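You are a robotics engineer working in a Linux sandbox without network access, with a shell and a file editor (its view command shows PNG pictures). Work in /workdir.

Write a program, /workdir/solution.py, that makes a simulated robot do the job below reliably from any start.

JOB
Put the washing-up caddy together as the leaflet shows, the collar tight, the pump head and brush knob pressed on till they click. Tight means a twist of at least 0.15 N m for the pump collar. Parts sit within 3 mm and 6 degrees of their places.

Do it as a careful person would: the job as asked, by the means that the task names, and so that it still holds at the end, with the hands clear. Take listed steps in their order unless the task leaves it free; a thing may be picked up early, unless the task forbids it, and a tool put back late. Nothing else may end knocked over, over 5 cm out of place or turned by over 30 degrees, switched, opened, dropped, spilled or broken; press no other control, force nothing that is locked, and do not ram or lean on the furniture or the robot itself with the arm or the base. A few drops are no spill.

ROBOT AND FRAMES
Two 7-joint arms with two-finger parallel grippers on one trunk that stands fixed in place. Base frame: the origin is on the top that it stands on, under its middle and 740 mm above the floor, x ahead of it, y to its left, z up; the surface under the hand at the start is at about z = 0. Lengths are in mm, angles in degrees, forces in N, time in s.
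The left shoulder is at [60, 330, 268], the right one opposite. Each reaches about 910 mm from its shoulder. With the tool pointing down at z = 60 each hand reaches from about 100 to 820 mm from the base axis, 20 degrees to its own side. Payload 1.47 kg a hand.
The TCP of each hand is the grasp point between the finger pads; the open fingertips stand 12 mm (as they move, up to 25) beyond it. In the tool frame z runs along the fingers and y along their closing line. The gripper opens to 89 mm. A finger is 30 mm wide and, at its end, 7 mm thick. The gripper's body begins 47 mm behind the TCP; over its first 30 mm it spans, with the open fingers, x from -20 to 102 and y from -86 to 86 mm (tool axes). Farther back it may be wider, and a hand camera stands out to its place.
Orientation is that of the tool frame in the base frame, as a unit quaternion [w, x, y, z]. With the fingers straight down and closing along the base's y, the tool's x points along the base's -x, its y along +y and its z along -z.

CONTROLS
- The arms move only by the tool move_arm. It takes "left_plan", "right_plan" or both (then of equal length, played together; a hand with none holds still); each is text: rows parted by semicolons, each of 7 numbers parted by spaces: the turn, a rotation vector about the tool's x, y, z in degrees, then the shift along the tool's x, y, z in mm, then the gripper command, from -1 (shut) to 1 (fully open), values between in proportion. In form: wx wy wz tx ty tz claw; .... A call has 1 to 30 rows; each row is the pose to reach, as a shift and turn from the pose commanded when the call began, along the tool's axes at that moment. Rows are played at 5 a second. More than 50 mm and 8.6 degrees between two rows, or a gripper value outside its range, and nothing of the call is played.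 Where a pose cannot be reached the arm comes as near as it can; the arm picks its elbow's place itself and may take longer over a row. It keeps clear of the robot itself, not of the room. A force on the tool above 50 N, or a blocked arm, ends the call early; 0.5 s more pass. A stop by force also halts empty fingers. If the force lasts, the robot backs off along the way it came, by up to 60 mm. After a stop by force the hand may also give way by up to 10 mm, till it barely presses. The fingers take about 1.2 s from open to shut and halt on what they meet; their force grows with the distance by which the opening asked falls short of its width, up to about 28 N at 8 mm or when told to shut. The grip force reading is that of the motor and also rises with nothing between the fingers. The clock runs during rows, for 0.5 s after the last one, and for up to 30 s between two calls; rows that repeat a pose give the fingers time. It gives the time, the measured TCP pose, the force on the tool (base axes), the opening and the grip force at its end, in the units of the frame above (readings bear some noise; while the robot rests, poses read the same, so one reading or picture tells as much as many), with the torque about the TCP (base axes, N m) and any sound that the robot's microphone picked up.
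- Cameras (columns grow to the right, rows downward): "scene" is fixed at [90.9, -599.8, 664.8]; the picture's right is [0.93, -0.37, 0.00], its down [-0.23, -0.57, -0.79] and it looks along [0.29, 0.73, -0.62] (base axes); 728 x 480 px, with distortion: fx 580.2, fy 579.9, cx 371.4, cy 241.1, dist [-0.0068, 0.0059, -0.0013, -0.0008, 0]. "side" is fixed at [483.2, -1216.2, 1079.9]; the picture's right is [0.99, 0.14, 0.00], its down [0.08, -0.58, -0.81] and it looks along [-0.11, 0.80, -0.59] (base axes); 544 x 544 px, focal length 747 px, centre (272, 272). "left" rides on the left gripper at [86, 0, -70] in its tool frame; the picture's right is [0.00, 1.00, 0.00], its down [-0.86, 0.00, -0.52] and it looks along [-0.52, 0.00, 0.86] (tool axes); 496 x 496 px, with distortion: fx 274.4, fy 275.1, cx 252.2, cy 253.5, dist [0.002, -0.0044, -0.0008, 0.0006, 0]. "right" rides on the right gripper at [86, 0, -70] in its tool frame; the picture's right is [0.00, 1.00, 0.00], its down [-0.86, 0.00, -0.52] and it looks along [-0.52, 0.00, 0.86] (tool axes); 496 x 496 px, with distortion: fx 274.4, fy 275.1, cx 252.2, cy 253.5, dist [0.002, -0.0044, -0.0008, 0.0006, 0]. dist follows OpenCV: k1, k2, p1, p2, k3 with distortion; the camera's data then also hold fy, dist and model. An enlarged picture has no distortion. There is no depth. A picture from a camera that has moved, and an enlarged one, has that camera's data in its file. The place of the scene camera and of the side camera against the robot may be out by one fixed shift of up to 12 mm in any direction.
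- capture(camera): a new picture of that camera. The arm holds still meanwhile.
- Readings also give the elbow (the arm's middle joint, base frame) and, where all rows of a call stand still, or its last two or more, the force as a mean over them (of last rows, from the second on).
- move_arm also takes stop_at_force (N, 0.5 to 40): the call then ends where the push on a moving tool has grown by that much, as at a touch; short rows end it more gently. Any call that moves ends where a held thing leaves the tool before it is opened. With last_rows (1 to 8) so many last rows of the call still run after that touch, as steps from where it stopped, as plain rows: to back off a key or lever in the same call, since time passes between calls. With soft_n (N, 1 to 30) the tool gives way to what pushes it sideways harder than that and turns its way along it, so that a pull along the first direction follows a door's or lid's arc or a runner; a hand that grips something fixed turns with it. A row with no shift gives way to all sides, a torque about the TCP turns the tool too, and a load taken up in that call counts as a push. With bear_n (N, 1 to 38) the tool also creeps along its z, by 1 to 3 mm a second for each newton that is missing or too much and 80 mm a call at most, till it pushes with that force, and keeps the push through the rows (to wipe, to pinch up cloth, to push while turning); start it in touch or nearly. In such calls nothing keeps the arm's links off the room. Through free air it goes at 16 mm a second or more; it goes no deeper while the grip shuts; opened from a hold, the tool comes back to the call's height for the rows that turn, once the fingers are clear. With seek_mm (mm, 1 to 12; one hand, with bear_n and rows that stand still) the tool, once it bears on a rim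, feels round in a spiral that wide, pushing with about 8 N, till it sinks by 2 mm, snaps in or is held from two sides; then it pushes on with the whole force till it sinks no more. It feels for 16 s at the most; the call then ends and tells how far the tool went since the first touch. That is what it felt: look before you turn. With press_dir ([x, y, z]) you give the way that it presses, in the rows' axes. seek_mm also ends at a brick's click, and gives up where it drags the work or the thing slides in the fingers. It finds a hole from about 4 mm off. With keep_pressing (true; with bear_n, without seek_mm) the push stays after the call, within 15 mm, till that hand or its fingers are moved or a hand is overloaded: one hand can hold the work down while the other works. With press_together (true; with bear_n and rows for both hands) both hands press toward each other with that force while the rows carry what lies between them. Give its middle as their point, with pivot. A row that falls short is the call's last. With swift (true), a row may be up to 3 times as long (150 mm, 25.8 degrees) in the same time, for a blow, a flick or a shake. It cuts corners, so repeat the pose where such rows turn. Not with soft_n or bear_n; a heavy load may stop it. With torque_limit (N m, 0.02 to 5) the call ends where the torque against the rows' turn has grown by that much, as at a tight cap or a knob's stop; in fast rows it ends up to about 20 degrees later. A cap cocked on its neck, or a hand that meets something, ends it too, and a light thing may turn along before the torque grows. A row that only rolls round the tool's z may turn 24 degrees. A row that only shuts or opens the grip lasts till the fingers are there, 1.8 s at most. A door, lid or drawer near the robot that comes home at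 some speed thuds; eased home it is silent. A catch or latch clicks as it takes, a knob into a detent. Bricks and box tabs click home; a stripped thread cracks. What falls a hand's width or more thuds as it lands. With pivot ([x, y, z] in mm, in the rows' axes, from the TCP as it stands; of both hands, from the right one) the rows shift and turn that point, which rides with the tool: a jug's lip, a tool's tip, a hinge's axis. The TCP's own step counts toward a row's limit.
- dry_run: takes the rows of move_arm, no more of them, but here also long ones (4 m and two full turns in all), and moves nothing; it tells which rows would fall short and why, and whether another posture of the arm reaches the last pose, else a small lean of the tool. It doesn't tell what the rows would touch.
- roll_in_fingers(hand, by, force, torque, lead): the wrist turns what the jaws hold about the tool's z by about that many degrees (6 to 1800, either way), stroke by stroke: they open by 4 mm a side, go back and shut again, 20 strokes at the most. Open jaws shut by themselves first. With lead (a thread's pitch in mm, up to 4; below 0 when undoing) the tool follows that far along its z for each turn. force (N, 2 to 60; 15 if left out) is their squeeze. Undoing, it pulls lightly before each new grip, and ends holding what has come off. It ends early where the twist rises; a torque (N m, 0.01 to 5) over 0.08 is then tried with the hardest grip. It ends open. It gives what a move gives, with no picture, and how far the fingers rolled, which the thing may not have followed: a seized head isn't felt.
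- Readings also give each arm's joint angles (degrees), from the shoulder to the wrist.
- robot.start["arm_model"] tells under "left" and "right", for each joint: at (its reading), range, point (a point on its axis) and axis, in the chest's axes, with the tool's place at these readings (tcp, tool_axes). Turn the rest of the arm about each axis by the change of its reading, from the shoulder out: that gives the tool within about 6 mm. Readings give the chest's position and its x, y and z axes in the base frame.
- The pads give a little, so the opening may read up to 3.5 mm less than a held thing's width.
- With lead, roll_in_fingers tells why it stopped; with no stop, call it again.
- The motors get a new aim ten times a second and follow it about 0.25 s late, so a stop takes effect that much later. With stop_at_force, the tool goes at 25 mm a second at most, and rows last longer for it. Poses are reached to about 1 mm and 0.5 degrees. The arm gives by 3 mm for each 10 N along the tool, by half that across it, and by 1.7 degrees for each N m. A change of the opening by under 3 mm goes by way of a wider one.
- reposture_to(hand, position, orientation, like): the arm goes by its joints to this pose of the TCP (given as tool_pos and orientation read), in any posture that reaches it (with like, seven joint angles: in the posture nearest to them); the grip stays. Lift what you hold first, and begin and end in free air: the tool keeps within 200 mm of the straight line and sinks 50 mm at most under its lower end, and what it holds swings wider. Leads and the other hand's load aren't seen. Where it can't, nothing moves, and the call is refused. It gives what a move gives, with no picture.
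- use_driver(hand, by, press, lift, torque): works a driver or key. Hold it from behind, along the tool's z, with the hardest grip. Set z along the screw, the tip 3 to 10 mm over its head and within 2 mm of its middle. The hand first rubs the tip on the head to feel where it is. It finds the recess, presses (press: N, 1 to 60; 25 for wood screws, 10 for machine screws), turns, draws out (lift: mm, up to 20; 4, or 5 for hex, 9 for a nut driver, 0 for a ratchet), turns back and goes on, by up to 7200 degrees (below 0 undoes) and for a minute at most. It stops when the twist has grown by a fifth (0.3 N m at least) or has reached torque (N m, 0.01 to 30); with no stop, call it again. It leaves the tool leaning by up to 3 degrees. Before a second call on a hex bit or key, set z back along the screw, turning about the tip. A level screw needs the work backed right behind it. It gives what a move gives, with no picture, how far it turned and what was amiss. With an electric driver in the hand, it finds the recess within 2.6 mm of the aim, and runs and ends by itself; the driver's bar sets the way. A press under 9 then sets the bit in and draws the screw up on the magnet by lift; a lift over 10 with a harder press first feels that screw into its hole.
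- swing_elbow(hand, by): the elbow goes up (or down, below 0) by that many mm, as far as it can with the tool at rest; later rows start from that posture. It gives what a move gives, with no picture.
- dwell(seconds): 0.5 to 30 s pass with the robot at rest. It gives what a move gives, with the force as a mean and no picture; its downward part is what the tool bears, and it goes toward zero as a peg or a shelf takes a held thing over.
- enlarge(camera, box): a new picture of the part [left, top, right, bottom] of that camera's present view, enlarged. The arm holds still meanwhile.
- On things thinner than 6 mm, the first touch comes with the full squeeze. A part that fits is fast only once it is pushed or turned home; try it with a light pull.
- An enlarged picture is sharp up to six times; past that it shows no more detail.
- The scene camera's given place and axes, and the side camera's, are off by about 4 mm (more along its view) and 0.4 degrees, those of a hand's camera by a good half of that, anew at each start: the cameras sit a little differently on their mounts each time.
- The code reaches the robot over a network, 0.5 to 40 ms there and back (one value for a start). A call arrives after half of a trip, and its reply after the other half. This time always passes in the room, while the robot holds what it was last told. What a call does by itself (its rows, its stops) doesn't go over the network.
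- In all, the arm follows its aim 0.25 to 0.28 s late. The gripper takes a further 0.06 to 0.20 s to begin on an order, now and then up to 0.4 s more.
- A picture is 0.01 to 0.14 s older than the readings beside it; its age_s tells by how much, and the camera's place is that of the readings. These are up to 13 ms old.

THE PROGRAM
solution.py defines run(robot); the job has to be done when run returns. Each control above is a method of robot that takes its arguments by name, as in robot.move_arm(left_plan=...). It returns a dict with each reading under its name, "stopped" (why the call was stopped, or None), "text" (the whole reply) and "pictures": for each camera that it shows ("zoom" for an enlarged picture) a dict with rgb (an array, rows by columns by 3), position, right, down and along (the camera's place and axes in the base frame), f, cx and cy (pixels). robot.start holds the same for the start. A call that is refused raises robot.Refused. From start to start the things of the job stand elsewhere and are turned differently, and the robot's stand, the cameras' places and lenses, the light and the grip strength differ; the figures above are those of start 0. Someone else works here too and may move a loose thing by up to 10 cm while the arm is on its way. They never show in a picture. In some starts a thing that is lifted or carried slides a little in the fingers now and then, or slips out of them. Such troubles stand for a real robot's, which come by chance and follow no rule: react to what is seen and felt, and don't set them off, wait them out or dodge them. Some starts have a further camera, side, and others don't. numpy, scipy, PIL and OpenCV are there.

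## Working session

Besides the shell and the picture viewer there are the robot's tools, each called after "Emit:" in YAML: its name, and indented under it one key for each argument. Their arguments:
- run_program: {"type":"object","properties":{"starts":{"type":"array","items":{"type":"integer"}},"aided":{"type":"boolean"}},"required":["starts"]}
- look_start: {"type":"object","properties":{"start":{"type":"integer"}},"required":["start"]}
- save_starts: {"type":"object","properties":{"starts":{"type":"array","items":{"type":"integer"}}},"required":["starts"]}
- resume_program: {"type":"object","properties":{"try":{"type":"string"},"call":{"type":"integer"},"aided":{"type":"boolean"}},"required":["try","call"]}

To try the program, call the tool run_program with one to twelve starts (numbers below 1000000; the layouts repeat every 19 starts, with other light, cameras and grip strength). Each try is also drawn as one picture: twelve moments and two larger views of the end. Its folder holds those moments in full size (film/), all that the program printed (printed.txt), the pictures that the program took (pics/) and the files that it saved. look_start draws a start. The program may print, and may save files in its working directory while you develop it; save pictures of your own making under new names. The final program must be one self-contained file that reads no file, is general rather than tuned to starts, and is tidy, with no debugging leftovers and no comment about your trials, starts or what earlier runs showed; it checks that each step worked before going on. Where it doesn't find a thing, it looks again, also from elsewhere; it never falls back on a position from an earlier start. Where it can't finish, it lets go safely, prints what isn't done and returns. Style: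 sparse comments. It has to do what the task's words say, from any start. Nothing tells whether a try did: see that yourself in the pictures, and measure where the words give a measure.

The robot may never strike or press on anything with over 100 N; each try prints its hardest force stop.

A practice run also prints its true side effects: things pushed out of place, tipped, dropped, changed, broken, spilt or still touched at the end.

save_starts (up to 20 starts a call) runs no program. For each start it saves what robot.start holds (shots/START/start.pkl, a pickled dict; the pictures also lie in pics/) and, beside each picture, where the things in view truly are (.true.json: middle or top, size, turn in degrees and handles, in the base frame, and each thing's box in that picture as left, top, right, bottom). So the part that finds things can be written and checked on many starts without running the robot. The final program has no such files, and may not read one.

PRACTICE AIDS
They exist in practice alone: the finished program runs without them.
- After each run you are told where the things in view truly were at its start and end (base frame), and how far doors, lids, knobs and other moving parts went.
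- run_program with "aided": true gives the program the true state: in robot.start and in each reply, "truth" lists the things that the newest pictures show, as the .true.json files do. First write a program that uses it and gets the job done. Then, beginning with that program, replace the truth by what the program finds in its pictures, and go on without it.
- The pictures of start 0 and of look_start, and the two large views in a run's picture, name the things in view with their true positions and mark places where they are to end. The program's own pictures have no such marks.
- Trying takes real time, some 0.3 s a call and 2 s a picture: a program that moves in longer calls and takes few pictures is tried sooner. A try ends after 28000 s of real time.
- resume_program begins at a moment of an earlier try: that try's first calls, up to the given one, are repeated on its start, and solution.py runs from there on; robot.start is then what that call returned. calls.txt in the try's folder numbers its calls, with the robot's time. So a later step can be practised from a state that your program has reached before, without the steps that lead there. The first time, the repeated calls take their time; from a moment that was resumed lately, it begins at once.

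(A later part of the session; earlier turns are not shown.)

```bash
cd /workdir; cat src/60_arm.py src/65_plan.py
```

```text
# ---------------------------------------------------------------- arms

MARGIN = 14.0
JOINT_EFFORT = np.array([1, 1, 1, 1, 0.7, 0.7, 0.4])
JOINT_REACH = np.radians([650, 650, 450, 550, 300, 300, 140])
Grasp = collections.namedtuple('Grasp', 'tool width cost firm')


class Trouble(Exception):
    """A step that did not work; the part is looked for and taken up anew."""


class Arm:
    def __init__(self, rig, hand):
        self.rig, self.hand = rig, hand
        start = rig.reading
        self.chain = Chain(start['arm_model'][hand], pose(start['chest position'], np.transpose(start['chest axes'])))
        self.links = link_solids(self.chain)
        self.column = (drum(64, 0, 14) + drum(50, 0, 300)).at(pose(self.chain.shoulder * [1, 1, 0]))
        self.side = np.sign(self.chain.shoulder[1])
        self.aim, self.asked = self.tool, self.width
        self.part = self.grasp = self.held_width = self.firm = self.table_colour = None
        self.lens = start['pictures'][hand]
        self.pixels = len(self.lens['rgb'])
        self.mount, self.offset, self.refused = np.eye(4), np.eye(4), np.zeros((0, 7))
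        postures = self.chain.postures(pose([320, 500 * self.side, 380], rot(Z, -60 * self.side) @ DOWN))
        self.home = postures[np.argmin(self.strain(postures))]

    def read(self, name):
        return np.array(self.rig.reading[f'{self.hand}_{name}'], float)

    @property
    def tool(self):
        return pose(self.read('tool_pos'), Rotation.from_quat(np.roll(self.read('orientation'), -1)).as_matrix())

    @property
    def joints(self):
        return self.read('joint angles')

    @property
    def width(self):
        return float(self.read('width'))

    @property
    def other(self):
        return next(arm for arm in self.rig.arms if arm is not self)

    def load(self):
        """The hand with what it holds, in the tool frame."""
        return hand_solids(self.width) + (self.part.solids.at(self.grasp) if self.part else Solids())

    def body(self, q=None, load=None):
        links = self.chain.links(self.joints if q is None else q)
        hand = (self.load() if load is None else load).at(links[6] @ self.chain.tool)
        return hand + joined(solids.at(links[i]) for i, solids in self.links.items())

    def blinds(self):
        return self.body(load=Solids()) + hand_solids(self.width).at(self.tool) + self.column

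    def clearance(self, q, obstacles, load=None):
        """How far the arm keeps from the obstacles; from itself, any gap counts as ample."""
        load = self.load() if load is None else load
        links = self.chain.links(q)
        tool = links[6] @ self.chain.tool
        own = [load.at(inv(links[i]) @ tool).clearance(self.links[i], 1) for i in (1, 3, 4)]
        wrist = self.links[4].at(links[4]) + self.links[5].at(links[5])
        own.append(wrist.at(inv(links[1])).clearance(self.links[1], 1))
        free = np.minimum(self.body(q, load).clearance(obstacles), (load.at(tool) + wrist).clearance(self.column))
        return np.where(np.min(own, 0) > 0, free, -1)

    def allowed(self, q):
        """Which postures are unlike those that the robot would not take."""
        return (np.abs(q[:, None] - self.refused).max(2) > 4).all(1)

    def strain(self, q):
        """How awkward postures are: near a joint's end, twisted, or with the elbow low."""
        elbow = apply(self.chain.links(q)[2], [self.chain.elbow])[..., 0, :]
        twist = np.abs(q[..., [0, 2, 4]])
        return (3 * np.maximum(25 - self.chain.margin(q), 0) + 0.2 * (565 - elbow[..., 2])
                + twist @ [0, 0.25, 0.1] + np.maximum(twist - [90, 55, 75], 0) @ [0.3, 0.5, 1.0])

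    def effort(self, q):
        return length((q - self.joints) * JOINT_EFFORT)

    def bother(self, T):
        """A quick guess at how awkward a tool pose is."""
        outward = unit((T[:3, 3] - self.chain.shoulder) * [1, 1, 0])
        return (0.3 * max(angle(T[:3, 0], outward) - 105, 0) + 0.02 * angle(T[:3, 0], self.tool[:3, 0])
                + 0.1 * angle(T[:3, 2], outward - 2 * Z))

    def posture(self, T, obstacles, load=None, margin=MARGIN, then=()):
        """The easiest free posture for T, from which the tool can go straight on to other poses; and its cost."""
        if load is not None and load.at(T).clearance(obstacles) < margin:
            return None, np.inf
        postures = self.chain.postures(T)
        postures = postures[(self.chain.margin(postures) > 6) & self.allowed(postures)]
        if not len(postures):
            return None, np.inf
        cost = self.strain(postures) + 0.25 * self.effort(postures)
        order = np.argsort(cost)
        for some in (order[:4], order[4::4]):
            if len(some):
                good = self.clearance(postures[some], obstacles, load) >= margin
                for further in then:
                    if good.any():
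                        q = self.chain.follow(postures[some], further)
                        good &= (self.chain.margin(q) > 5) & (np.abs(q - postures[some]).max(1) < 50)
                        good &= self.clearance(q, obstacles, Solids()) >= MARGIN
                if good.any():
                    return postures[some[good][0]], cost[some[good][0]]
        return None, np.inf

    def route(self, goal, obstacles):
        """Postures to go through, in straight lines of the joints, on a short free way to the goal."""
        ends = np.array([self.joints, goal])
        room = np.minimum(self.clearance(ends, obstacles) - 1.5, MARGIN)
        tools = self.chain.forward(ends)
        lifts = [[up * Z - back * T[:3, 2] for T in tools]
                 for up, back in ((25, 0), (50, 0), (85, 0), (130, 0), (200, 0), (300, 0), (0, 50), (60, 110))]
        if room.min() < MARGIN:
            lifts += [2 * [rot(Z, a) @ [35, 0, 25]] for a in range(0, 360, 45)]
        lifted = self.chain.follow(np.tile(ends, (len(lifts), 1)), shifted(tools, np.array(lifts)).reshape(-1, 4, 4))
        known = np.vstack([lifted, self.home])
        random = np.random.default_rng(0)
        blends = random.uniform(size=(60, 7))
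        extra = random.choice(known, 60) * blends + random.choice(known, 60) * (1 - blends)
        extra = np.vstack([known, extra + random.normal(0, 12, extra.shape)])
        extra = extra[(self.chain.margin(extra) > 4) & (self.clearance(extra, obstacles) >= MARGIN)]
        nodes = np.vstack([ends, extra])
        cost = length((nodes[:, None] - nodes) * JOINT_EFFORT) + 6
        checked = set()
        for _ in range(250):
            distance, before = dijkstra(cost, indices=1, return_predecessors=True)
            if distance[0] > 1e5:
                break
            way = [0]
            while way[-1] != 1:
                way.append(before[way[-1]])
            for i, j in set(zip(way, way[1:])) - checked:
                travel = np.abs(nodes[j] - nodes[i]) @ JOINT_REACH
                share = np.linspace(0, 1, int(travel / 18) + 2)
                needed = np.minimum(room[0] + 0.1 * travel * share if i == 0 else MARGIN,
                                    room[1] + 0.1 * travel * (1 - share) if j == 1 else MARGIN)
                q = nodes[i] + share[:, None] * (nodes[j] - nodes[i])
                if (self.clearance(q, obstacles) < np.minimum(needed, MARGIN)).any() or not self.allowed(q[1:]).all():
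                    cost[i, j] = cost[j, i] = 1e6
                    break
                checked.add((i, j))
            else:
                return nodes[way]
        return None

    def reposture(self, q, T):
        """Goes straight by the joints to q, which reaches T; what the robot refuses is tried in halves."""
        try:
            reply = self.call(T, 'reposture_to', hand=self.hand, position=T[:3, 3].tolist(), like=q.tolist(),
                              orientation=np.roll(Rotation.from_matrix(T[:3, :3]).as_quat(), 1).tolist())
        except self.rig.robot.Refused as refusal:
            note('refused', self.hand, q.round(), refusal)
            if self.effort(q) > 15:
                half = (self.joints + q) / 2
                return self.reposture(half, self.chain.forward(half)) and self.reposture(q, T)
            self.refused = np.vstack([self.refused, q])
            return False
        if reply['stopped']:
            raise Trouble(f'the {self.hand} arm was stopped on its way: {reply["stopped"]}')
        return np.abs(self.joints - q).max() < 20

    def travel(self, goal, T=None):
        """Goes to a posture, ending exactly at T if that is given. Tells whether it got there."""
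        for _ in range(3):
            way = self.route(goal, self.rig.obstacles(self))
            if way is None:
                break
            stops = [a + share * (b - a) for a, b in zip(way, way[1:])
                     for share in np.linspace(0, 1, int(np.max(np.abs(b - a) * JOINT_EFFORT) / 45) + 2)[1:]]
            if all(self.reposture(q, T if q is stops[-1] and T is not None else self.chain.forward(q)) for q in stops):
                return True
        return False

    @property
    def parked(self):
        return self.effort(self.home) < 12

    def park(self):
        if not (self.parked or self.part or self.travel(self.home)):
            if not (self.other.travel(self.other.home) and self.travel(self.home)):
                raise Trouble(f'the {self.hand} arm finds no way back')

    def call(self, goal, control, **arguments):
        """Calls a control and keeps track of the commanded pose, round which the tool lands with some scatter."""
        reply = self.rig.call(control, **arguments)
        tool = self.tool
        if "row's line" in str(reply['stopped']):
            run = (goal - self.aim)[:3, 3]
            self.aim = between(self.aim, goal, np.clip((tool - self.aim)[:3, 3] @ run / (run @ run + 1e-9), 0, 1))
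        elif reply['stopped'] or goal is None:
            self.aim = tool
        elif length(self.read('force')) > 3.5:
            self.aim = goal
        else:
            self.aim = tool if np.greater(gap(tool, goal), (5, 1.5)).any() else between(goal, tool, 0.08)
        self.rig.check_holds()
        return reply

    def play(self, rows, **options):
        claw = np.clip(self.asked / 44.5 - 1, -1, 1)
        plan = '; '.join(' '.join(f'{x:.3f}' for x in (*row, claw)) for row in rows)
        goal = self.aim @ pose(rows[-1][3:], from_rotvec(rows[-1][:3]))
        return self.call(goal, 'move_arm', **{f'{self.hand}_plan': plan}, **options)

    def move(self, T, step=15.0, **options):
        """Goes straight to T in rows of that length."""
        change = inv(self.aim) @ T
        whole = np.concatenate([rotvec(change[:3, :3]), change[:3, 3]])
        count = int(max(length(whole[3:]) / step, length(whole[:3]) / min(step / 2, 8))) + 1
        return self.play(np.linspace(0, whole, min(count, 30) + 1)[1:], **options)

    def go(self, T, step=15.0, **options):
        reply = self.move(T, step, **options)
        if gap(self.tool, T)[0] > 4 and not reply['stopped']:
            reply = self.move(T, 4, stop_at_force=6)
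        if gap(self.tool, T)[0] > 6:
            raise Trouble(f'the {self.hand} hand stopped short: {reply["stopped"]}')

    def press(self, T, step, force):
        """Goes down to T or till the force is reached, and leaves no load on the tool."""
        if not self.move(T, step, stop_at_force=force)['stopped'] and self.tool[2, 3] - T[2, 3] > 1.5:
            self.move(shifted(T, (self.tool[2, 3] - T[2, 3] - 0.5) * Z), 3)

    def grip(self, opening):
        self.asked = opening
        if abs(self.width - opening) > 1.2:
            self.play([np.zeros(6)])

    def hold(self, part, grasp):
        self.part, self.grasp, self.held_width, self.firm = part, inv(grasp.tool), self.width, grasp.firm

    @property
    def held(self):
        return Grasp(inv(self.grasp), self.held_width, 0, self.firm)

    def let_go(self, opening):
        """Open the fingers; gives the part that they held."""
        part, self.part = self.part, None
        part.pose = self.tool @ self.grasp
        self.grip(opening)
        return part

    def enlarge(self, low, high):
        reply = self.rig.call('enlarge', camera=self.hand, box=[int(round(x)) for x in (*low, *high)])
        return View(reply['pictures']['zoom'], self, self.blinds() + self.other.blinds() + STAND)

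    def picture(self, centre, size):
        """A picture of a region of that size."""
        seen = apply(inv(self.tool @ CAMERA), centre)
        scale = self.lens['f'] / max(seen[2], 1)
        half = np.clip(size / 2 * scale, self.pixels / 12, self.pixels / 2)
        middle = np.clip(seen[:2] * scale + [self.lens['cx'], self.lens['cy']], half, self.pixels - half)
        return self.enlarge(middle - half, middle + half)

    def panorama(self):
        """Two pictures that cover the view down to the fingers."""
        return [self.enlarge(self.pixels * np.array([left, 0]), self.pixels * np.array([left + 0.6, 0.6]))
                for left in (0, 0.4)]


# ---------------------------------------------------------------- choosing grasps

Reach = collections.namedtuple('Reach', 'arm grasp opening before posture cost')
STANDOFF, HOVER = 70.0, 14.0


def backed(T, by):
    """Tool poses drawn back along the fingers."""
    return T @ pose(-np.multiply.outer(by, Z))


@functools.lru_cache(None)
def grasps(part):
    """Ways to hold a part, best first, as the tool's pose in the part's frame; twins are left out."""
    found = []
    for rank, (width, a, b, closings) in enumerate([*part.holds, *part.handles]):
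        line, tip, turns = np.linspace(a, b, 25), tip_reach(width), []
        for y in closings:
            z = unit(y[2] * y - Z + 1e-6 * X)
            turns.append(np.transpose([cross(y, z), y, z]) @ rot(Y, np.arange(-165, 181, 15)))
        places = lattice([0, -6, 6, -11, 11], [0], tip - np.array([-1, 1, 2.5, 4, 5.5, 7, 10, 14, 18]))
        tools = (pose(line[12], np.concatenate(turns))[:, None] @ pose(-places)).reshape(-1, 4, 4)
        touch = apply(inv(tools), line)
        on_pad = (np.abs(touch[..., 0]) < 14) & (touch[..., 2] < tip - 0.5) & (touch[..., 2] > tip - 32)
        span = length(line[0] - line[-1])
        overlap = on_pad.mean(1) * span
        side, _, height = (touch * on_pad[..., None]).sum(1).T / np.maximum(on_pad.sum(1), 1)
        cost = (15 * rank + 0.7 * angle(tools[:, :3, 2], -Z) + 40 * np.maximum(1 - overlap / min(span, 20), 0)
                + 1.5 * np.abs(side) + 4 * np.maximum(7 - (tip - height), 0) + 0.3 * np.maximum(tip - height - 12, 0))
        good = np.flatnonzero((overlap > 5) & (tip - height > 2))
        good = good[finger_solids(round(width + 1.6)).at(backed(tools[good], -0.8)).clearance(part.solids, 1) > 0]
        good = good[palm_solids(round(width)).at(tools[good]).clearance(part.solids, 4) > 3]
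        found += [Grasp(tools[k], width, cost[k], rank < len(part.holds)) for k in good]
    return sorted(found, key=lambda grasp: grasp.cost)


def way_in(tools, opening, obstacles):
    """The clearance of the open hand as it comes to each of these poses along its fingers."""
    way = backed(tools[:, None], np.array([0, 8, 20, 35, 50, STANDOFF]))
    return hand_solids(opening).at(way).clearance(obstacles, 10).min(1)


def way_out(load, T, obstacles, ways=(Z,), most=220):
    """The nearest pose at which the load is well clear, on the straight way from T that scrapes least."""
    distances, ends = np.arange(0, most, 10), []
    for way in ways:
        poses = shifted(T, distances[:, None] * way)
        room = load.at(poses).clearance(obstacles, MARGIN + 4)
        end = np.argmax(room >= room.max() - 1)
        scraping = np.maximum(min(room[0], 2) - room[:end + 1], 0).sum()
        ends.append((distances[end] + 20 * scraping - 10 * room[end], poses[end]))
    return min(ends, key=lambda end: end[0])[1]


def cheapest(reaches):
    """The best of the first few; more are tried while all are costly."""
    best = None
    for count, reach in enumerate(filter(None, reaches), 1):
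        best = min(best or reach, reach, key=lambda each: each.cost)
        if count >= 8 or best.cost < 14 + 6 * count:
            break
    return best


class Planner:
    """Finds ways to take a part up, to pass it from hand to hand and to set it down."""

    def __init__(self, rig, part, goals):
        self.arms, self.part, self.goals = rig.arms, part, goals
        self.things = TOP + STAND + rig.scene.solids(part) + joined(arm.column for arm in self.arms)
        self.cloths = rig.scene.cloths
        self.room = {arm: rig.obstacles(arm, parked=True, but=[part]) for arm in self.arms}

    def tools_at(self, places, grasp, upmost, margin):
        """The tool's poses for a grasp of the part at these places, where the shut hand has room."""
        tools = places @ grasp.tool
        tools = tools[tools[:, 2, 2] < upmost]
        return tools[hand_solids(grasp.width).at(tools).clearance(self.things, margin + 1) > margin]

    def taking(self, grasp):
        return self.tools_at(self.part.pose @ self.part.twins, grasp, -0.25, 1.2)

    def leaving(self, grasp):
        return self.tools_at(self.goals, grasp, 0.3, 2.0)

    def picks(self, grasp, arms):
        """The best way for each arm to take the part where it lies."""
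        tools = self.taking(grasp)
        lying = self.part.solids.at(self.part.pose)
        options = []
        for play in (14, 7):
            opening = min(grasp.width + play, 89)
            free = tools[way_in(tools, opening, self.things + lying) > 1.2]
            over = hand_solids(opening).at(shifted(free, 7 * Z))
            costs = (14 - play + 4 * (8 - over.clearance(self.things, 8)) + np.minimum(40, 4 * (5 - over.clearance(self.cloths, 5)))
                     + 0.2 * angle(free[:, :3, 2], -Z))
            options += [(cost, T, opening) for cost, T in zip(costs, free)]

        def reaches(arm):
            for cost, T, opening in sorted(options, key=lambda option: option[0] + arm.bother(option[1])):
                before = way_out(hand_solids(opening), backed(T, STANDOFF), self.things + self.cloths, [-T[:3, 2]], 60)
                q, strain = arm.posture(before, self.room[arm] + lying, hand_solids(opening), then=[T, shifted(T, 45 * Z)])
                if q is not None:
                    yield Reach(arm, grasp._replace(tool=inv(self.part.pose) @ T), opening, before, q, cost + 0.4 * strain)

        return list(filter(None, (cheapest(reaches(arm)) for arm in arms)))

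    def placing(self, arm, grasp):
        """The best way for an arm to bring the part, held so, to one of the goals."""
        tools = self.leaving(grasp)
        opening = min(grasp.width + 10, 89)
        down = hand_solids(grasp.width).at(shifted(tools[:, None], np.arange(0, self.part.entry + 30, 10)[:, None] * Z))
        room = np.minimum(way_in(tools, opening, self.things), down.clearance(self.things, 10).min(1))
        load = hand_solids(grasp.width) + self.part.solids.at(inv(grasp.tool))

        def reaches():
            for cost, T in sorted(zip(5 * np.maximum(7 - room[room > 2], 0), tools[room > 2]),
                                  key=lambda option: option[0] + arm.bother(option[1])):
                before = way_out(load, shifted(T, (self.part.entry + HOVER) * Z), self.things + self.cloths)
                q, strain = arm.posture(before, self.room[arm], load, then=[T, backed(T, STANDOFF)])
                if q is not None:
                    yield Reach(arm, grasp._replace(tool=T), opening, before, q, cost + 0.4 * strain)

        return cheapest(reaches())

    def direct(self):
        """The best pick from which the same hand can go on to the goal."""
        best, least, tries = None, np.inf, 25
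        for grasp in grasps(self.part):
            if grasp.cost + 50 > least or tries == 0:
                break
            if grasp.firm and len(self.taking(grasp)) and len(self.leaving(grasp)):
                tries -= best is not None
                for pick in self.picks(grasp, self.arms):
                    placing = self.placing(pick.arm, grasp)
                    if placing and grasp.cost + pick.cost + placing.cost < least:
                        best, least = pick, grasp.cost + pick.cost + placing.cost
        return best

    def seconds(self):
        """Plain grasps that leave room at the goal, each with all its twins."""
        plain = [grasp for grasp in grasps(self.part) if grasp.firm and grasp.cost < 125 and grasp.tool[2, 2] < 0.1]
        plain = [grasp for grasp in plain if round(angle(grasp.tool[:3, 2], -Z)) % 30 == 0 and len(self.leaving(grasp))]
        return [(grasp, self.part.twins[::1 if self.part.period else 2] @ grasp.tool) for grasp in plain]

    def partners(self, held, most=np.inf):
        """Grasps for a second hand that keep clear of the one that holds the part, best first."""
        fingers = finger_solids(round(held.width)).at(held.tool)
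        holder = hand_solids(held.width).at(held.tool)
        leaving = hand_solids(held.width + 14).at(backed(held.tool, np.arange(0, 60, 12)))
        for start in range(0, len(self.seconds), 40):
            some = self.seconds[start:start + 40]
            clear = {width: finger_solids(round(width)).at(np.array([tools for _, tools in some])).clearance(fingers, 3) > 1.8
                     for width in {grasp.width for grasp, _ in some}}
            for k, (grasp, tools) in enumerate(some):
                if grasp.cost > most:
                    return
                tools, opening = tools[clear[grasp.width][k]], min(grasp.width + 14, 89)
                if len(tools):
                    tools = tools[way_in(tools, opening, holder) > 1.8]
                    tools = tools[leaving.at(inv(tools)[:, None]).clearance(hand_solids(grasp.width), 3).min(1) > 1.8]
                    for T in tools[np.argsort(-hand_solids(opening).at(backed(tools, 5)).clearance(holder))][:2]:
                        yield grasp._replace(tool=T)

    def indirect(self):
        """The best pick after which the part can be passed to the other hand."""
        firsts, found = [], []
        for grasp in grasps(self.part):
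            slip = grasp.cost - 0.7 * angle(grasp.tool[:3, 2], -Z)
            tools = self.taking(grasp) if slip < 130 else ()
            if len(tools):
                firsts.append((slip + 0.8 * angle(tools[:, :3, 2], -Z).min(), grasp))
        for own, grasp in sorted(firsts, key=lambda first: first[0]):
            least = min([cost for cost, _ in found], default=300)
            if own + 40 > least or len(found) >= 6:
                break
            partner = next(self.partners(grasp, least - own - 20), None)
            for pick in self.picks(grasp, self.arms) if partner else ():
                if self.placing(pick.arm.other, partner):
                    found.append((own + pick.cost + partner.cost, pick))
        return min(found, key=lambda option: option[0], default=(0, None))[1]

    def meeting(self, giver, held):
        """Where the hands can meet: the giver's posture there, and the way of the other hand to the part."""
        taker, load = giver.other, giver.load()
        for partner in itertools.islice((grasp for grasp in self.partners(held) if self.placing(taker, grasp)), 6):
            a, b = held.tool[:3, 2], partner.tool[:3, 2]
            across = unit(a - b)
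            under = unit(cross(cross(across, a + b - 0.01 * held.tool[:3, 0]), across))
            upright = np.array([-giver.side * Y, -Z, giver.side * X]).T @ np.array([across, under, cross(across, under)])
            opening, meetings = min(partner.width + 14, 89), []
            for z, x, yaw, roll in itertools.product((190, 250, 320), (300, 230), (0, 25, -25), (0, 45, -45, 90, -90, 135, -135, 180)):
                R = rot(Z, yaw) @ rot(Y, roll) @ upright
                T = pose([x, 0, z] - R @ self.part.mesh.middle, R)
                giving, taking = T @ held.tool, T @ partner.tool
                q, strain = giver.posture(giving, self.room[giver], load, then=[backed(giving, 60)])
                if q is not None:
                    before = backed(taking, STANDOFF)
                    p, more = taker.posture(before, self.room[taker] + giver.body(q), hand_solids(opening), then=[taking])
                    if p is not None:
                        meetings.append((q, Reach(taker, partner, opening, before, p, strain + more + 0.3 * z)))
                        if len(meetings) == 4:
                            break
            if meetings:
                return min(meetings, key=lambda meeting: meeting[1].cost)
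        return None, None
```

```bash
cd /workdir; cat src/70_rig.py src/80_job.py dev/note.py
```

```text
# ---------------------------------------------------------------- looking for things

SEEN, PLAIN = 0.36, 0.48
SURVEYS = ([(320, 500, -60), (290, 260, -10), (360, 20, 20)],
           [(430, 440, 0), (250, 430, -120), (300, 150, -90), (250, 60, -170), (440, 150, -30)])


class Lost(Exception):
    """A thing that the job needs is nowhere to be seen."""


def square(centre, half):
    return np.array([centre[:2] - half, centre[:2] + half])


def outer_points(thing, T):
    vertices = thing.mesh.vertices
    return apply(T, vertices[np.linspace(0, len(vertices) - 1, 40).astype(int)])


class Rig:
    """The robot, and what it knows of the table."""

    def __init__(self, robot):
        self.robot, self.reading, self.scene = robot, robot.start, Scene()
        self.arms = [Arm(self, hand) for hand in HANDS]

    def call(self, control, **arguments):
        reply = getattr(self.robot, control)(**arguments)
        if 'left_tool_pos' in reply:
            self.reading = reply
        return reply

    def check_holds(self):
        for arm in self.arms:
            if arm.part and arm.width < arm.held_width / 2:
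                part, arm.part = arm.part, None
                part.pose = arm.tool @ arm.grasp
                raise Trouble(f'the {part.name} slipped out of the fingers')

    def obstacles(self, arm, parked=False, but=()):
        but = [*but, *(each.part for each in self.arms)]
        return (TOP + STAND + self.scene.solids(*but) + self.scene.cloths + self.scene.ceiling(*but)
                + arm.other.column + arm.other.body(arm.other.home if parked else None).grown(10))

    def free_arms(self, point):
        return sorted((arm for arm in self.arms if not arm.part), key=lambda arm: -arm.side * point[1])

    def look(self, arm, points, targets, apart=(), elevation=55, distance=200, spare=Solids()):
        """Brings a camera to where it sees the points, from another side than the given places do."""
        centre, obstacles = (points.min(0) + points.max(0)) / 2, self.obstacles(arm) + spare
        blinds = arm.other.blinds() + arm.column + STAND + self.scene.solids(*targets) + self.scene.cloths
        tools, costs, now = [], [], arm.tool[:3, 3]
        for azimuth, high in itertools.product(range(0, 360, 20), (25, 35, 45, 57, 70, 82)):
            out = rot(Z, azimuth) @ rot(Y, -high) @ X
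            cost = (250 * blinds.hides(centre + distance * out, points).mean() + abs(high - elevation)
                    + sum(2.5 * max(65 - angle(out, eye - centre), 0) for eye in apart))
            for further, roll in itertools.product((0, 60, 130), (0, 50, -50)):
                R = rot(out, roll) @ rot(Z, azimuth + 180) @ DOWN @ rot(Y, high - 70)
                T = pose(centre + (distance + further) * out - R @ CAMERA[:3, 3], R)
                tools.append(T)
                costs.append(cost + 0.2 * further + 0.08 * abs(roll) + 0.06 * length(T[:3, 3] - now) + arm.bother(T))
        free = arm.load().at(np.array(tools)).clearance(obstacles, MARGIN + 1) > MARGIN
        options = []
        for k in filter(free.__getitem__, np.argsort(costs)):
            if len(options) >= 12 or len(options) >= 2 and costs[k] + 20 > min(option[0] for option in options):
                break
            q, strain = arm.posture(tools[k], obstacles)
            if q is not None:
                options.append((costs[k] + 0.35 * strain, q))
        return any(arm.travel(q) for _, q in sorted(options, key=lambda option: option[0])[:4])

    def inspect(self, points, size, targets, count=2, arms=None, **where):
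        """Pictures of the points from different sides."""
        centre, views = (points.min(0) + points.max(0)) / 2, []
        for arm in arms or self.free_arms(centre):
            arm.other.park()
            while len(views) < count and self.look(arm, points, targets, [view.eye for view in views], **where):
                views.append(arm.picture(centre, size))
            if len(views) == count:
                break
        return views

    def survey(self, places):
        views = []
        for arm in self.free_arms(Y):
            arm.other.park()
            for x, y, yaw in places:
                q, _ = arm.posture(pose([x, y * arm.side, 385], rot(Z, yaw * arm.side) @ DOWN), self.obstacles(arm))
                if q is not None and arm.travel(q):
                    views += arm.panorama()
            if arm.table_colour is None:
                colours = [view.colours()[::8, ::8].reshape(-1, 3) for view in views if view.arm is arm]
                arm.table_colour = np.median(np.vstack(colours), 0)
        return views

    def confirm(self, thing, T):
        """Takes a close look at a place, and notes how the thing lies if it is there."""
        scene, size = self.scene, 2 * thing.mesh.radius + 50
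        views = self.inspect(outer_points(thing, T), size, [thing], distance=max(200, size))
        area = square(apply(T, thing.mark), 16)
        fits = scene.candidates(thing, views, area)
        if isinstance(thing, Part):
            loose = [refine(thing, T, views, scene.others(thing)) for _, T in fits[:2]]
            loose = [(agreement(thing, T, views, scene.others(thing)), T) for T in loose]
            fits += [(score - 0.04, T) for score, T in loose + scene.scan(thing, views, area, any_way=True)]
        score, T = max(fits, key=lambda fit: fit[0], default=(0, None))
        note('confirm', thing, score, T, views=views)
        if score > SEEN:
            scene.put(thing, T)
        return thing.sure

    def search(self, thing, views, area, trust=np.inf):
        """Looks for a thing in these pictures, and goes to see the likeliest places unless one scores over trust."""
        tried = []
        for any_way in (False, True)[:1 + isinstance(thing, Part)]:
            fits = self.scene.candidates(thing, views, area, any_way)
            for score, T in fits:
                middle = apply(T, thing.mesh.middle)
                if score < 0.25 or len(tried) >= 2 + 2 * any_way:
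                    break
                if all(length(middle - other) > 20 for other in tried):
                    tried.append(middle)
                    note('search', thing, score, T)
                    if score > trust and not any_way:
                        self.scene.put(thing, T)
                    if thing.sure or self.confirm(thing, T):
                        return True
        return False

    def locate(self, thing):
        """Finds a thing anew: near where it last was, else on the whole table."""
        thing.sure = False
        if thing.pose is not None:
            centre = thing.middle * [1, 1, 0] + 20 * Z
            around = centre + lattice(steps(90, 45), steps(90, 45), [20])
            views = self.inspect(around, 330 + thing.mesh.radius, [], elevation=75, distance=300)
            if self.search(thing, views, square(centre, 150)):
                return
        if not any(self.search(thing, self.survey(places), TABLE) for places in SURVEYS[::-1]):
            raise Lost(f'the {thing.name} is not to be found')

    def calibrate(self, survey):
        base = self.scene.base
        for _ in range(3):
            views = [view for view in survey if view.frames(outer_points(base, base.pose)).mean() > 0.7]
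            for arm in self.arms:
                views += self.inspect(outer_points(base, base.pose), 260, [base], 3, [arm], distance=230)
            miss = calibrate(self.arms, base, views, self.scene.others(base))
            note('calibrated', base, miss, base.pose, views=views)
            if miss < 0.5:
                return
            survey = []
            self.locate(base)
        raise Lost('the pictures of the base do not agree')

    def take_stock(self):
        """Finds everything on the table."""
        scene = self.scene
        for arm in self.arms:
            arm.move(shifted(arm.tool, max(370 - arm.tool[2, 3], 0) * Z), 30)
            arm.grip(89)
        views = self.survey(SURVEYS[0])
        for thing in (scene.leaflet, scene.base, *scene.packings, *scene.parts):
            areas = [TABLE]
            if thing is scene.leaflet:
                areas = [TABLE * [0, 0.6] + [[420, 0], [720, 0]]]
            elif thing in scene.parts[4:]:
                areas.insert(0, square(scene.packings[1].middle, 130))
            if not any(self.search(thing, views, area, PLAIN) for area in areas):
                self.locate(thing)
            if thing is scene.base:
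                self.calibrate(views)
        scene.find_cloths(views)


# ---------------------------------------------------------------- the job

TIGHT = 0.25
PECKS = np.vstack([np.zeros((2, 3)), rot(Z, np.arange(6) * 137) @ X * np.linspace(0.7, 1.5, 6)[:, None]])


class Job(Rig):
    def planner(self, part):
        return Planner(self, part, self.scene.seat(part) @ part.twins)

    def come_near(self, reach, tool):
        """Brings a hand to the start of its straight way to that pose; the other arm makes room if need be."""
        arm = reach.arm
        if not arm.part:
            arm.grip(reach.opening)
        work = arm.body(reach.posture) + arm.body(arm.chain.follow(reach.posture, tool))
        if work.clearance(arm.other.body()) < 25 or not arm.travel(reach.posture, reach.before):
            arm.other.park()
            if not arm.travel(reach.posture, reach.before):
                raise Trouble(f'the {arm.hand} arm finds no way to its work')

    def close_on(self, reach, T):
        """Brings the open fingers round the part, which is at T, and shuts them."""
        arm, tool = reach.arm, T @ reach.grasp.tool
        arm.go(backed(tool, 32), 12)
        arm.move(tool, 4, stop_at_force=6)
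        if gap(arm.aim, tool)[0] > 2:
            raise Trouble('the fingers met something on their way')
        arm.grip(0)
        if abs(arm.width - reach.grasp.width) > min(4, reach.grasp.width / 2):
            arm.grip(reach.opening)
            raise Trouble('the fingers did not close on the part')

    def take(self, part, reach):
        """Takes hold of a part that lies still, after a last look at it."""
        arm, planned = reach.arm, part.pose
        self.come_near(reach, planned @ reach.grasp.tool)
        view = arm.picture(part.middle, 2 * part.mesh.radius + 30)
        score, T = track(part, planned, [view], self.scene.others(part), lattice(steps(5, 1.25), steps(5, 1.25), [0]), 1.25,
                         about(part.middle, rot(Z, steps(6, 3))), RESTING)
        note('take', part, score, T, views=[view])
        part.sure = False
        if score < SEEN:
            raise Trouble(f'the {part.name} is not where it was')
        part.pose = part.nearest_twin(T, planned)
        off, turned = gap(part.pose @ reach.grasp.tool, planned @ reach.grasp.tool)
        if off > 3 or turned > 5:
            part.sure = True
            raise Trouble(f'the {part.name} lies differently')
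        self.close_on(reach, part.pose)

    def pick(self, part):
        planner = self.planner(part)
        reach = planner.direct() or planner.indirect()
        if not reach:
            part.sure = False
            raise Trouble(f'there is no way to grasp the {part.name}')
        note('pick', part, reach.grasp.cost, reach.before, reach=reach)
        self.take(part, reach)
        arm = reach.arm
        arm.hold(part, reach.grasp)
        arm.go(way_out(arm.load(), shifted(arm.aim, 40 * Z), planner.things + planner.cloths), 6)

    def measure_grasp(self, arm, views):
        """Finds how the part sits in the fingers now."""
        part, tool, others = arm.part, arm.tool, self.scene.others()
        expected, pads = tool @ arm.grasp, apply(tool, (tip_reach(arm.width) - 8) * Z)
        stiffness = FREE.copy()
        stiffness[3:, 3:] += 400 * part.flat * (np.eye(3) - np.outer(tool[:3, 1], tool[:3, 1]))
        spins = steps(20 * (part.period == 360), 5)
        for slide, step, swings, rolls in ((3, 1.0, steps(6, 3), [0]), (16, 2.0, steps(42, 6), steps(20 * (not part.flat), 10))):
            turns = about(pads, (rot(tool[:3, 1], swings)[:, None] @ rot(tool[:3, 2], rolls)).reshape(-1, 3, 3))
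            if step < 2:
                turns = (turns[:, None] @ expected @ turn(Z, spins) @ inv(expected)).reshape(-1, 4, 4)
            offsets = lattice(steps(slide, step), steps(2, step), steps(slide, step)) @ tool[:3, :3].T
            score, T = track(part, expected, views, others, offsets, step, turns, stiffness)
            if score > PLAIN:
                break
        note('in hand', part, score, T, views=views, was=expected)
        if score > SEEN:
            arm.grasp = inv(tool) @ part.nearest_twin(T, expected)
        return score > SEEN

    def hand_over(self, giver):
        part, taker = giver.part, giver.other
        taker.park()
        posture, reach = self.planner(part).meeting(giver, giver.held)
        if not reach or not giver.travel(posture):
            return False
        note('hand over', part, reach.grasp.cost, reach.before, reach=reach)
        planned = giver.grasp
        self.come_near(reach, giver.tool @ planned @ reach.grasp.tool)
        middle = apply(giver.tool @ planned, part.mesh.middle)
        if not self.measure_grasp(giver, [arm.picture(middle, 2 * part.mesh.radius + 40) for arm in self.arms]):
            return False
        off, turned = gap(planned @ reach.grasp.tool, giver.grasp @ reach.grasp.tool)
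        if off > 3 or turned > 4:
            raise Trouble(f'the {part.name} has shifted in the fingers')
        self.close_on(reach, giver.tool @ giver.grasp)
        giver.let_go(min(giver.held_width + 14, 89))
        taker.hold(part, reach.grasp)
        giver.go(backed(giver.aim, 60), 8)
        return True

    def put_down(self, arm):
        """Lays what the hand holds on a free spot of the table."""
        part, load = arm.part, arm.load()
        spots = lattice(np.arange(180, 500, 30), steps(480, 30), [0])
        spots = spots[drum(part.mesh.radius + 30, 1, 100).at(pose(spots)).clearance(self.scene.solids() + self.scene.cloths) > 0]
        spots = spots[np.argsort(length(spots - [300, 200 * arm.side, 0]))[:6]]
        down = rot(Z, np.arange(0, 360, 45)) @ DOWN
        depth = max(tip_reach(arm.width), apply(arm.grasp, part.mesh.vertices)[:, 2].max())
        goals = pose(spots[:, None] + (depth + 5) * Z, down).reshape(-1, 4, 4) @ arm.grasp
        reach = Planner(self, part, goals).placing(arm, arm.held)
        if not reach:
            raise Trouble(f'there is no room to put the {part.name} down')
        self.come_near(reach, reach.grasp.tool)
        arm.press(shifted(reach.grasp.tool, -12 * Z), 5, 4)
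        arm.let_go(min(arm.held_width + 20, 89))
        arm.go(backed(arm.aim, STANDOFF), 10)

    def watch(self, arm, part, lift):
        """Pictures from both hands of a part that is that far over its seat, and of what is under it."""
        middle = apply(self.scene.seat(part), (part.entry + lift) / 2 * Z)
        size = max(2 * part.mesh.radius + 40, part.entry + lift + 50, 110 * (part.parent is self.scene.base))
        return [each.picture(middle + 0.3 * part.mesh.middle[2] * Z, size) for each in (arm, arm.other)]

    def aim(self, arm):
        """Measures the part in the hand and what it goes into; gives the tool's pose with the part in its seat."""
        part, scene = arm.part, self.scene
        parent, views = part.parent, self.watch(arm, part, part.entry + HOVER)
        part.pose, part.sure = arm.tool @ arm.grasp, True
        score, T = track(parent, parent.pose, views, scene.others(parent), lattice(steps(4, 1), steps(4, 1), [0]), 1.0,
                         stiffness=RESTING + np.diag([0, 0, 0, 0, 0, 60]))
        part.sure = False
        note('parent', parent, score, T, views=views, was=parent.pose)
        if score < SEEN:
            scene.base.sure = False
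            raise Trouble(f'the {parent.name} is not where it was')
        scene.put(parent, parent.nearest_twin(T, parent.pose))
        if self.measure_grasp(arm, views):
            return part.nearest_twin(scene.seat(part), arm.tool @ arm.grasp) @ inv(arm.grasp)
        return None

    @staticmethod
    def insert(arm, tool):
        """Lowers the held part into its seat and pushes it home. Tells whether it went in."""
        part = arm.part

        def short():
            return arm.tool[2, 3] - tool[2, 3]

        arm.move(shifted(tool, (part.entry + 5) * Z), 4, stop_at_force=4)
        for count, spot in enumerate(shifted(tool, PECKS)):
            if count:
                arm.move(shifted(spot, (short() + 1) * Z), 2)
            arm.press(shifted(spot, -2.5 * Z), 2, 4)
            note('lowered', part, short(), arm.tool, was=tool)
            if short() < part.snug - 2:
                break
        else:
            return False
        for _ in range(3):
            if not part.push or short() < 0.8 and not part.clicks:
                break
            arm.press(shifted(arm.aim, -(short() + 0.6 * part.push) * Z), 2, part.push)
            note('pushed', part, short(), arm.tool, was=tool)
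            if short() < 1.5:
                break
        return short() < 2

    def oversee(self, arm, tool):
        """Brings the free hand's camera to where it sees the held part over its seat."""
        part, helper, seat = arm.part, arm.other, self.scene.seat(arm.part)
        points = np.vstack([outer_points(part, shifted(seat, lift * Z)) for lift in (part.entry, part.entry + HOVER)])
        points = points[points[:, 2] < seat[2, 3] + part.entry + HOVER + 25]
        work = (tool, backed(tool, STANDOFF), shifted(arm.tool, 60 * Z))
        spare = joined(arm.body(arm.chain.follow(arm.joints, T)) for T in work).grown(8)
        helper.grip(89)
        if not self.look(helper, points, [part.parent], [apply(arm.tool, CAMERA[:3, 3])], elevation=33, spare=spare):
            raise Trouble(f'the {helper.hand} hand finds no place to watch from')

    def place(self, arm, reach):
        part, tool = arm.part, reach.grasp.tool
        self.come_near(reach, tool)
        for attempt in range(3):
            arm.move(shifted(tool, (part.entry + HOVER) * Z), 6, stop_at_force=6)
            if attempt == 0:
                self.oversee(arm, tool)
            planned, tool = tool, self.aim(arm)
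            if tool is None:
                self.withdraw(arm)
                return self.put_down(arm)
            if np.greater(gap(tool, planned), (4, 4)).any():
                return self.withdraw(arm)
            if self.insert(arm, tool):
                arm.let_go(reach.opening)
                arm.go(backed(arm.aim, STANDOFF), 8)
                return self.verify(part, self.watch(arm, part, 0))
        raise Trouble(f'the {part.name} does not go in')

    def verify(self, part, views):
        """Notes whether the part is where it was just left."""
        score, T = track(part, part.pose, views, self.scene.others(part), lattice(*3 * [steps(3, 1)]), 1.0)
        note('verify', part, score, T, views=views, was=self.scene.seat(part))
        if score < SEEN:
            raise Trouble(f'the {part.name} is not in its seat')
        self.scene.put(part, T)

    def tighten(self, collar):
        planner = self.planner(collar)
        upright = (grasp for grasp in grasps(collar) if grasp.tool[2, 2] < -0.999 and length(grasp.tool[:2, 3]) < 0.1
                   and grasp.tool[2, 3] - tip_reach(grasp.width) > 2.5)
        collar.pose = pose(collar.pose[:3, 3])
        reach = min(planner.picks(next(upright), self.arms), key=lambda reach: reach.cost, default=None)
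        if not reach:
            raise Trouble('neither hand reaches the collar')
        reach.arm.other.park()
        self.take(collar, reach)
        arm, start = reach.arm, reach.arm.tool[2, 3]
        for _ in range(3):
            reply = arm.call(None, 'roll_in_fingers', hand=arm.hand, by=720, force=15, torque=TIGHT, lead=3)
            note('rolled', collar, start - arm.tool[2, 3], arm.tool, text=reply['stopped'])
            if reply['stopped']:
                break
        collar.pose = shifted(collar.pose, (arm.tool[2, 3] - start) * Z)
        arm.grip(reach.opening + 6)
        arm.go(backed(arm.aim, STANDOFF), 10)
        collar.tight = 'torque' in str(reply['stopped'])
        self.verify(collar, self.inspect(outer_points(collar, collar.pose), 80, [collar], arms=[arm], elevation=35))

    def withdraw(self, arm):
        obstacles = self.obstacles(arm)
        if arm.load().at(arm.tool).clearance(obstacles) < MARGIN:
            ways = (Z,) if arm.part else (-arm.tool[:3, 2], Z)
            arm.move(way_out(arm.load(), arm.tool, obstacles, ways), 8)

    def is_seated(self, part, drop=0.0):
        seat = shifted(self.scene.base.pose @ part.seat, -drop * Z)
        off, turned = gap(part.nearest_twin(part.pose, seat), seat)
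        return off < 2.6 and turned < 4.5 and (not part.clicks or part.pose[2, 3] - seat[2, 3] < 1.5)

    def advance(self, part):
        """Does the next thing that brings a part toward its seat."""
        scene = self.scene
        arm = next((arm for arm in self.arms if arm.part is part), None)
        if not scene.base.sure:
            self.locate(scene.base)
        elif arm:
            reach = arm.firm and self.planner(part).placing(arm, arm.held)
            if reach:
                self.place(arm, reach)
            elif not self.hand_over(arm):
                self.withdraw(arm.other)
                self.put_down(arm)
        elif not part.sure:
            self.locate(part)
        elif self.is_seated(part, part.thread) and (part.tight or not part.thread):
            scene.fit(part)
        elif any(self.is_seated(part, drop) for drop in np.linspace(0, part.thread, 4)):
            self.tighten(part)
        else:
            self.pick(part)

    def persist(self, action, done, tries):
        for _ in range(tries):
            if done():
                return True
            try:
                action()
            except (Trouble, self.robot.Refused) as trouble:
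                print(f'Trying again: {trouble}')
                self.recover()
        return done()

    def recover(self):
        for arm in sorted(2 * self.arms, key=lambda arm: arm.part is not None):
            try:
                self.withdraw(arm)
            except (Trouble, self.robot.Refused) as trouble:
                print(f'While drawing back: {trouble}')

    def assemble(self):
        self.take_stock()
        for part in self.scene.parts:
            if not self.persist(lambda: self.advance(part), lambda: part.fitted, 24):
                return

    def finish(self):
        self.recover()
        for arm in self.arms:
            self.persist(lambda: self.put_down(arm), lambda: not arm.part, 2)
        for arm in self.arms:
            self.persist(arm.park, lambda: arm.parked, 2)


def run(robot):
    job = Job(robot)
    try:
        job.assemble()
    except (Lost, Trouble, robot.Refused) as reason:
        print(f'Stopping: {reason}')
    job.finish()
    missing = [part.name for part in job.scene.parts if not part.fitted]
    print(f'Not done: {", ".join(missing)}' if missing else 'The caddy is put together.')


import pickle,time,base64,zlib
np.set_printoptions(precision=1,suppress=True,linewidth=170)
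_N=[0];_T0=time.time();_JOB=[None];_STATE=None
def _log(s): open('notes.txt','a').write(s+'\n')
def note(tag,thing=None,score=None,T=None,views=None,was=None,reach=None,text=None):
    job=_JOB[0]
    if not isinstance(thing,Thing): _log(f'# c{job.calls} {tag} {thing} {score} {T}');return
    s=f'#{_N[0]} c{job.calls} {time.time()-_T0:.0f}s {tag} {thing.name} {score:.2f}'
    if T is not None:
        if was is not None:
            if views: T=thing.nearest_twin(T,was)
            s+=f' d{T[:3,3]-was[:3,3]} r{rotvec(T[:3,:3]@was[:3,:3].T)}'
        else: s+=f' {T[:3,3]} z{np.round(T[:3,2]*100).astype(int)} x{heading(T[:3,0]):.0f}'
    if reach: s+=f' {reach.arm.hand} w{reach.grasp.width} tilt{angle(reach.grasp.tool[:3,2],-Z):.0f} c{reach.cost:.0f}'
    if text: s+=' '+text[:80]
    if tag in('lowered','felt','pushed'): s+=' '+' '.join(l[:60] for l in job.reading['text'].split('\n') if 'heard' in l)
    if tag=='calibrated': s+=str([np.r_[a.mount[:3,3],10*rotvec(a.mount[:3,:3])] for a in job.arms])
    _log(s)
    if views:
        pickle.dump(dict(tag=tag,name=thing.name,T=T,was=was,score=score,others={o.name:o.pose for o in job.scene.others(thing)},views=[dict(rgb=v.rgb,f=v.f,centre=v.centre,given=v.given,mount=v.arm.mount,offset=v.arm.offset,colour=v.arm.table_colour,frames=v.blinds.frames,sizes=v.blinds.sizes,hand=v.arm.hand) for v in views]),open(f'n{_N[0]}.pkl','wb'))
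    _N[0]+=1
_PLAIN=(type(None),bool,int,float,str,np.ndarray,np.floating,np.bool_)
def _plain(o): return {k:v for k,v in vars(o).items() if isinstance(v,_PLAIN) or (isinstance(v,list) and all(isinstance(x,_PLAIN) for x in v) and k not in('rests','holds'))}
def _dump(job):
    S=job.scene;start=dict(job.start0);start['pictures']={h:{**start['pictures'][h],'rgb':np.zeros((len(start['pictures'][h]['rgb']),1))} for h in HANDS}
    return dict(start=start,reading={k:v for k,v in job.reading.items() if k!='pictures'},job={k:v for k,v in _plain(job).items()},
        things={t.name:{k:v for k,v in _plain(t).items() if k in('pose','sure','fitted','tight','clicked','tries')} for t in (*S.fixtures,*S.parts)},cloths=(S.cloths.frames,S.cloths.sizes),
        arms=[(_plain(a),a.part and a.part.name) for a in job.arms])
def _load(job,st):
    S=job.scene;T={t.name:t for t in (*S.fixtures,*S.parts)}
    for n,d in st['things'].items(): vars(T[n]).update(d)
    S.cloths=Solids(*st['cloths']);vars(job).update(st['job']);job.reading=st['reading']
    for a,(d,p) in zip(job.arms,st['arms']): a.aim=a.tool;vars(a).update(d);a.part=T.get(p)
_init,_call,_advance,_stock,_recover=Rig.__init__,Rig.call,Job.advance,Rig.take_stock,Job.recover
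def _i(self,robot):
    self.calls=0;_JOB[0]=self
    if _STATE:
        class R: start=_STATE['start']
        _init(self,R);self.robot=robot
    else: _init(self,robot)
    self.start0=self.reading
def _c(self,control,**k):
    r=_call(self,control,**k);self.calls+=1
    extra=[l[:150] for l in r['text'].split('\n') if 'heard' in l or 'reach' in l]
    if [e for e in extra if 'snap' not in e] or (r['stopped'] and 'stop_at_force' not in k): _log(f'   c{self.calls} {control} {str(r["stopped"])[:100]} {extra}')
    open('trace.txt','a').write(f'c{self.calls} {control} '+' '.join(f'{a}={np.round(b,0) if isinstance(b,list) else b}' for a,b in k.items() if 'plan' not in a and a not in('orientation','position'))+''.join(f' | {h[0]} {r[h+"_tool_pos"]} w{r[h+"_width"]} F{r[h+"_force"]}' for h in HANDS if h+'_tool_pos' in r and (k.get('hand')==h or h+'_plan' in k))+(f' STOP {r["stopped"][:60]}' if r['stopped'] else '')+'\n')
    return r
def _a(self,part): pickle.dump(_dump(self),open(f's{self.calls}.pkl','wb'));return _advance(self,part)
def _r(self): pickle.dump(_dump(self),open(f's{self.calls}.pkl','wb'));return _recover(self)
def _s(self):
    if _STATE: _load(self,_STATE)
    else: _stock(self)
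Rig.__init__,Rig.call,Job.advance,Rig.take_stock,Job.recover=_i,_c,_a,_s,_r
_print=print
def print(*a):
    _print(*a);_log('>> '+' '.join(map(str,a)))
```

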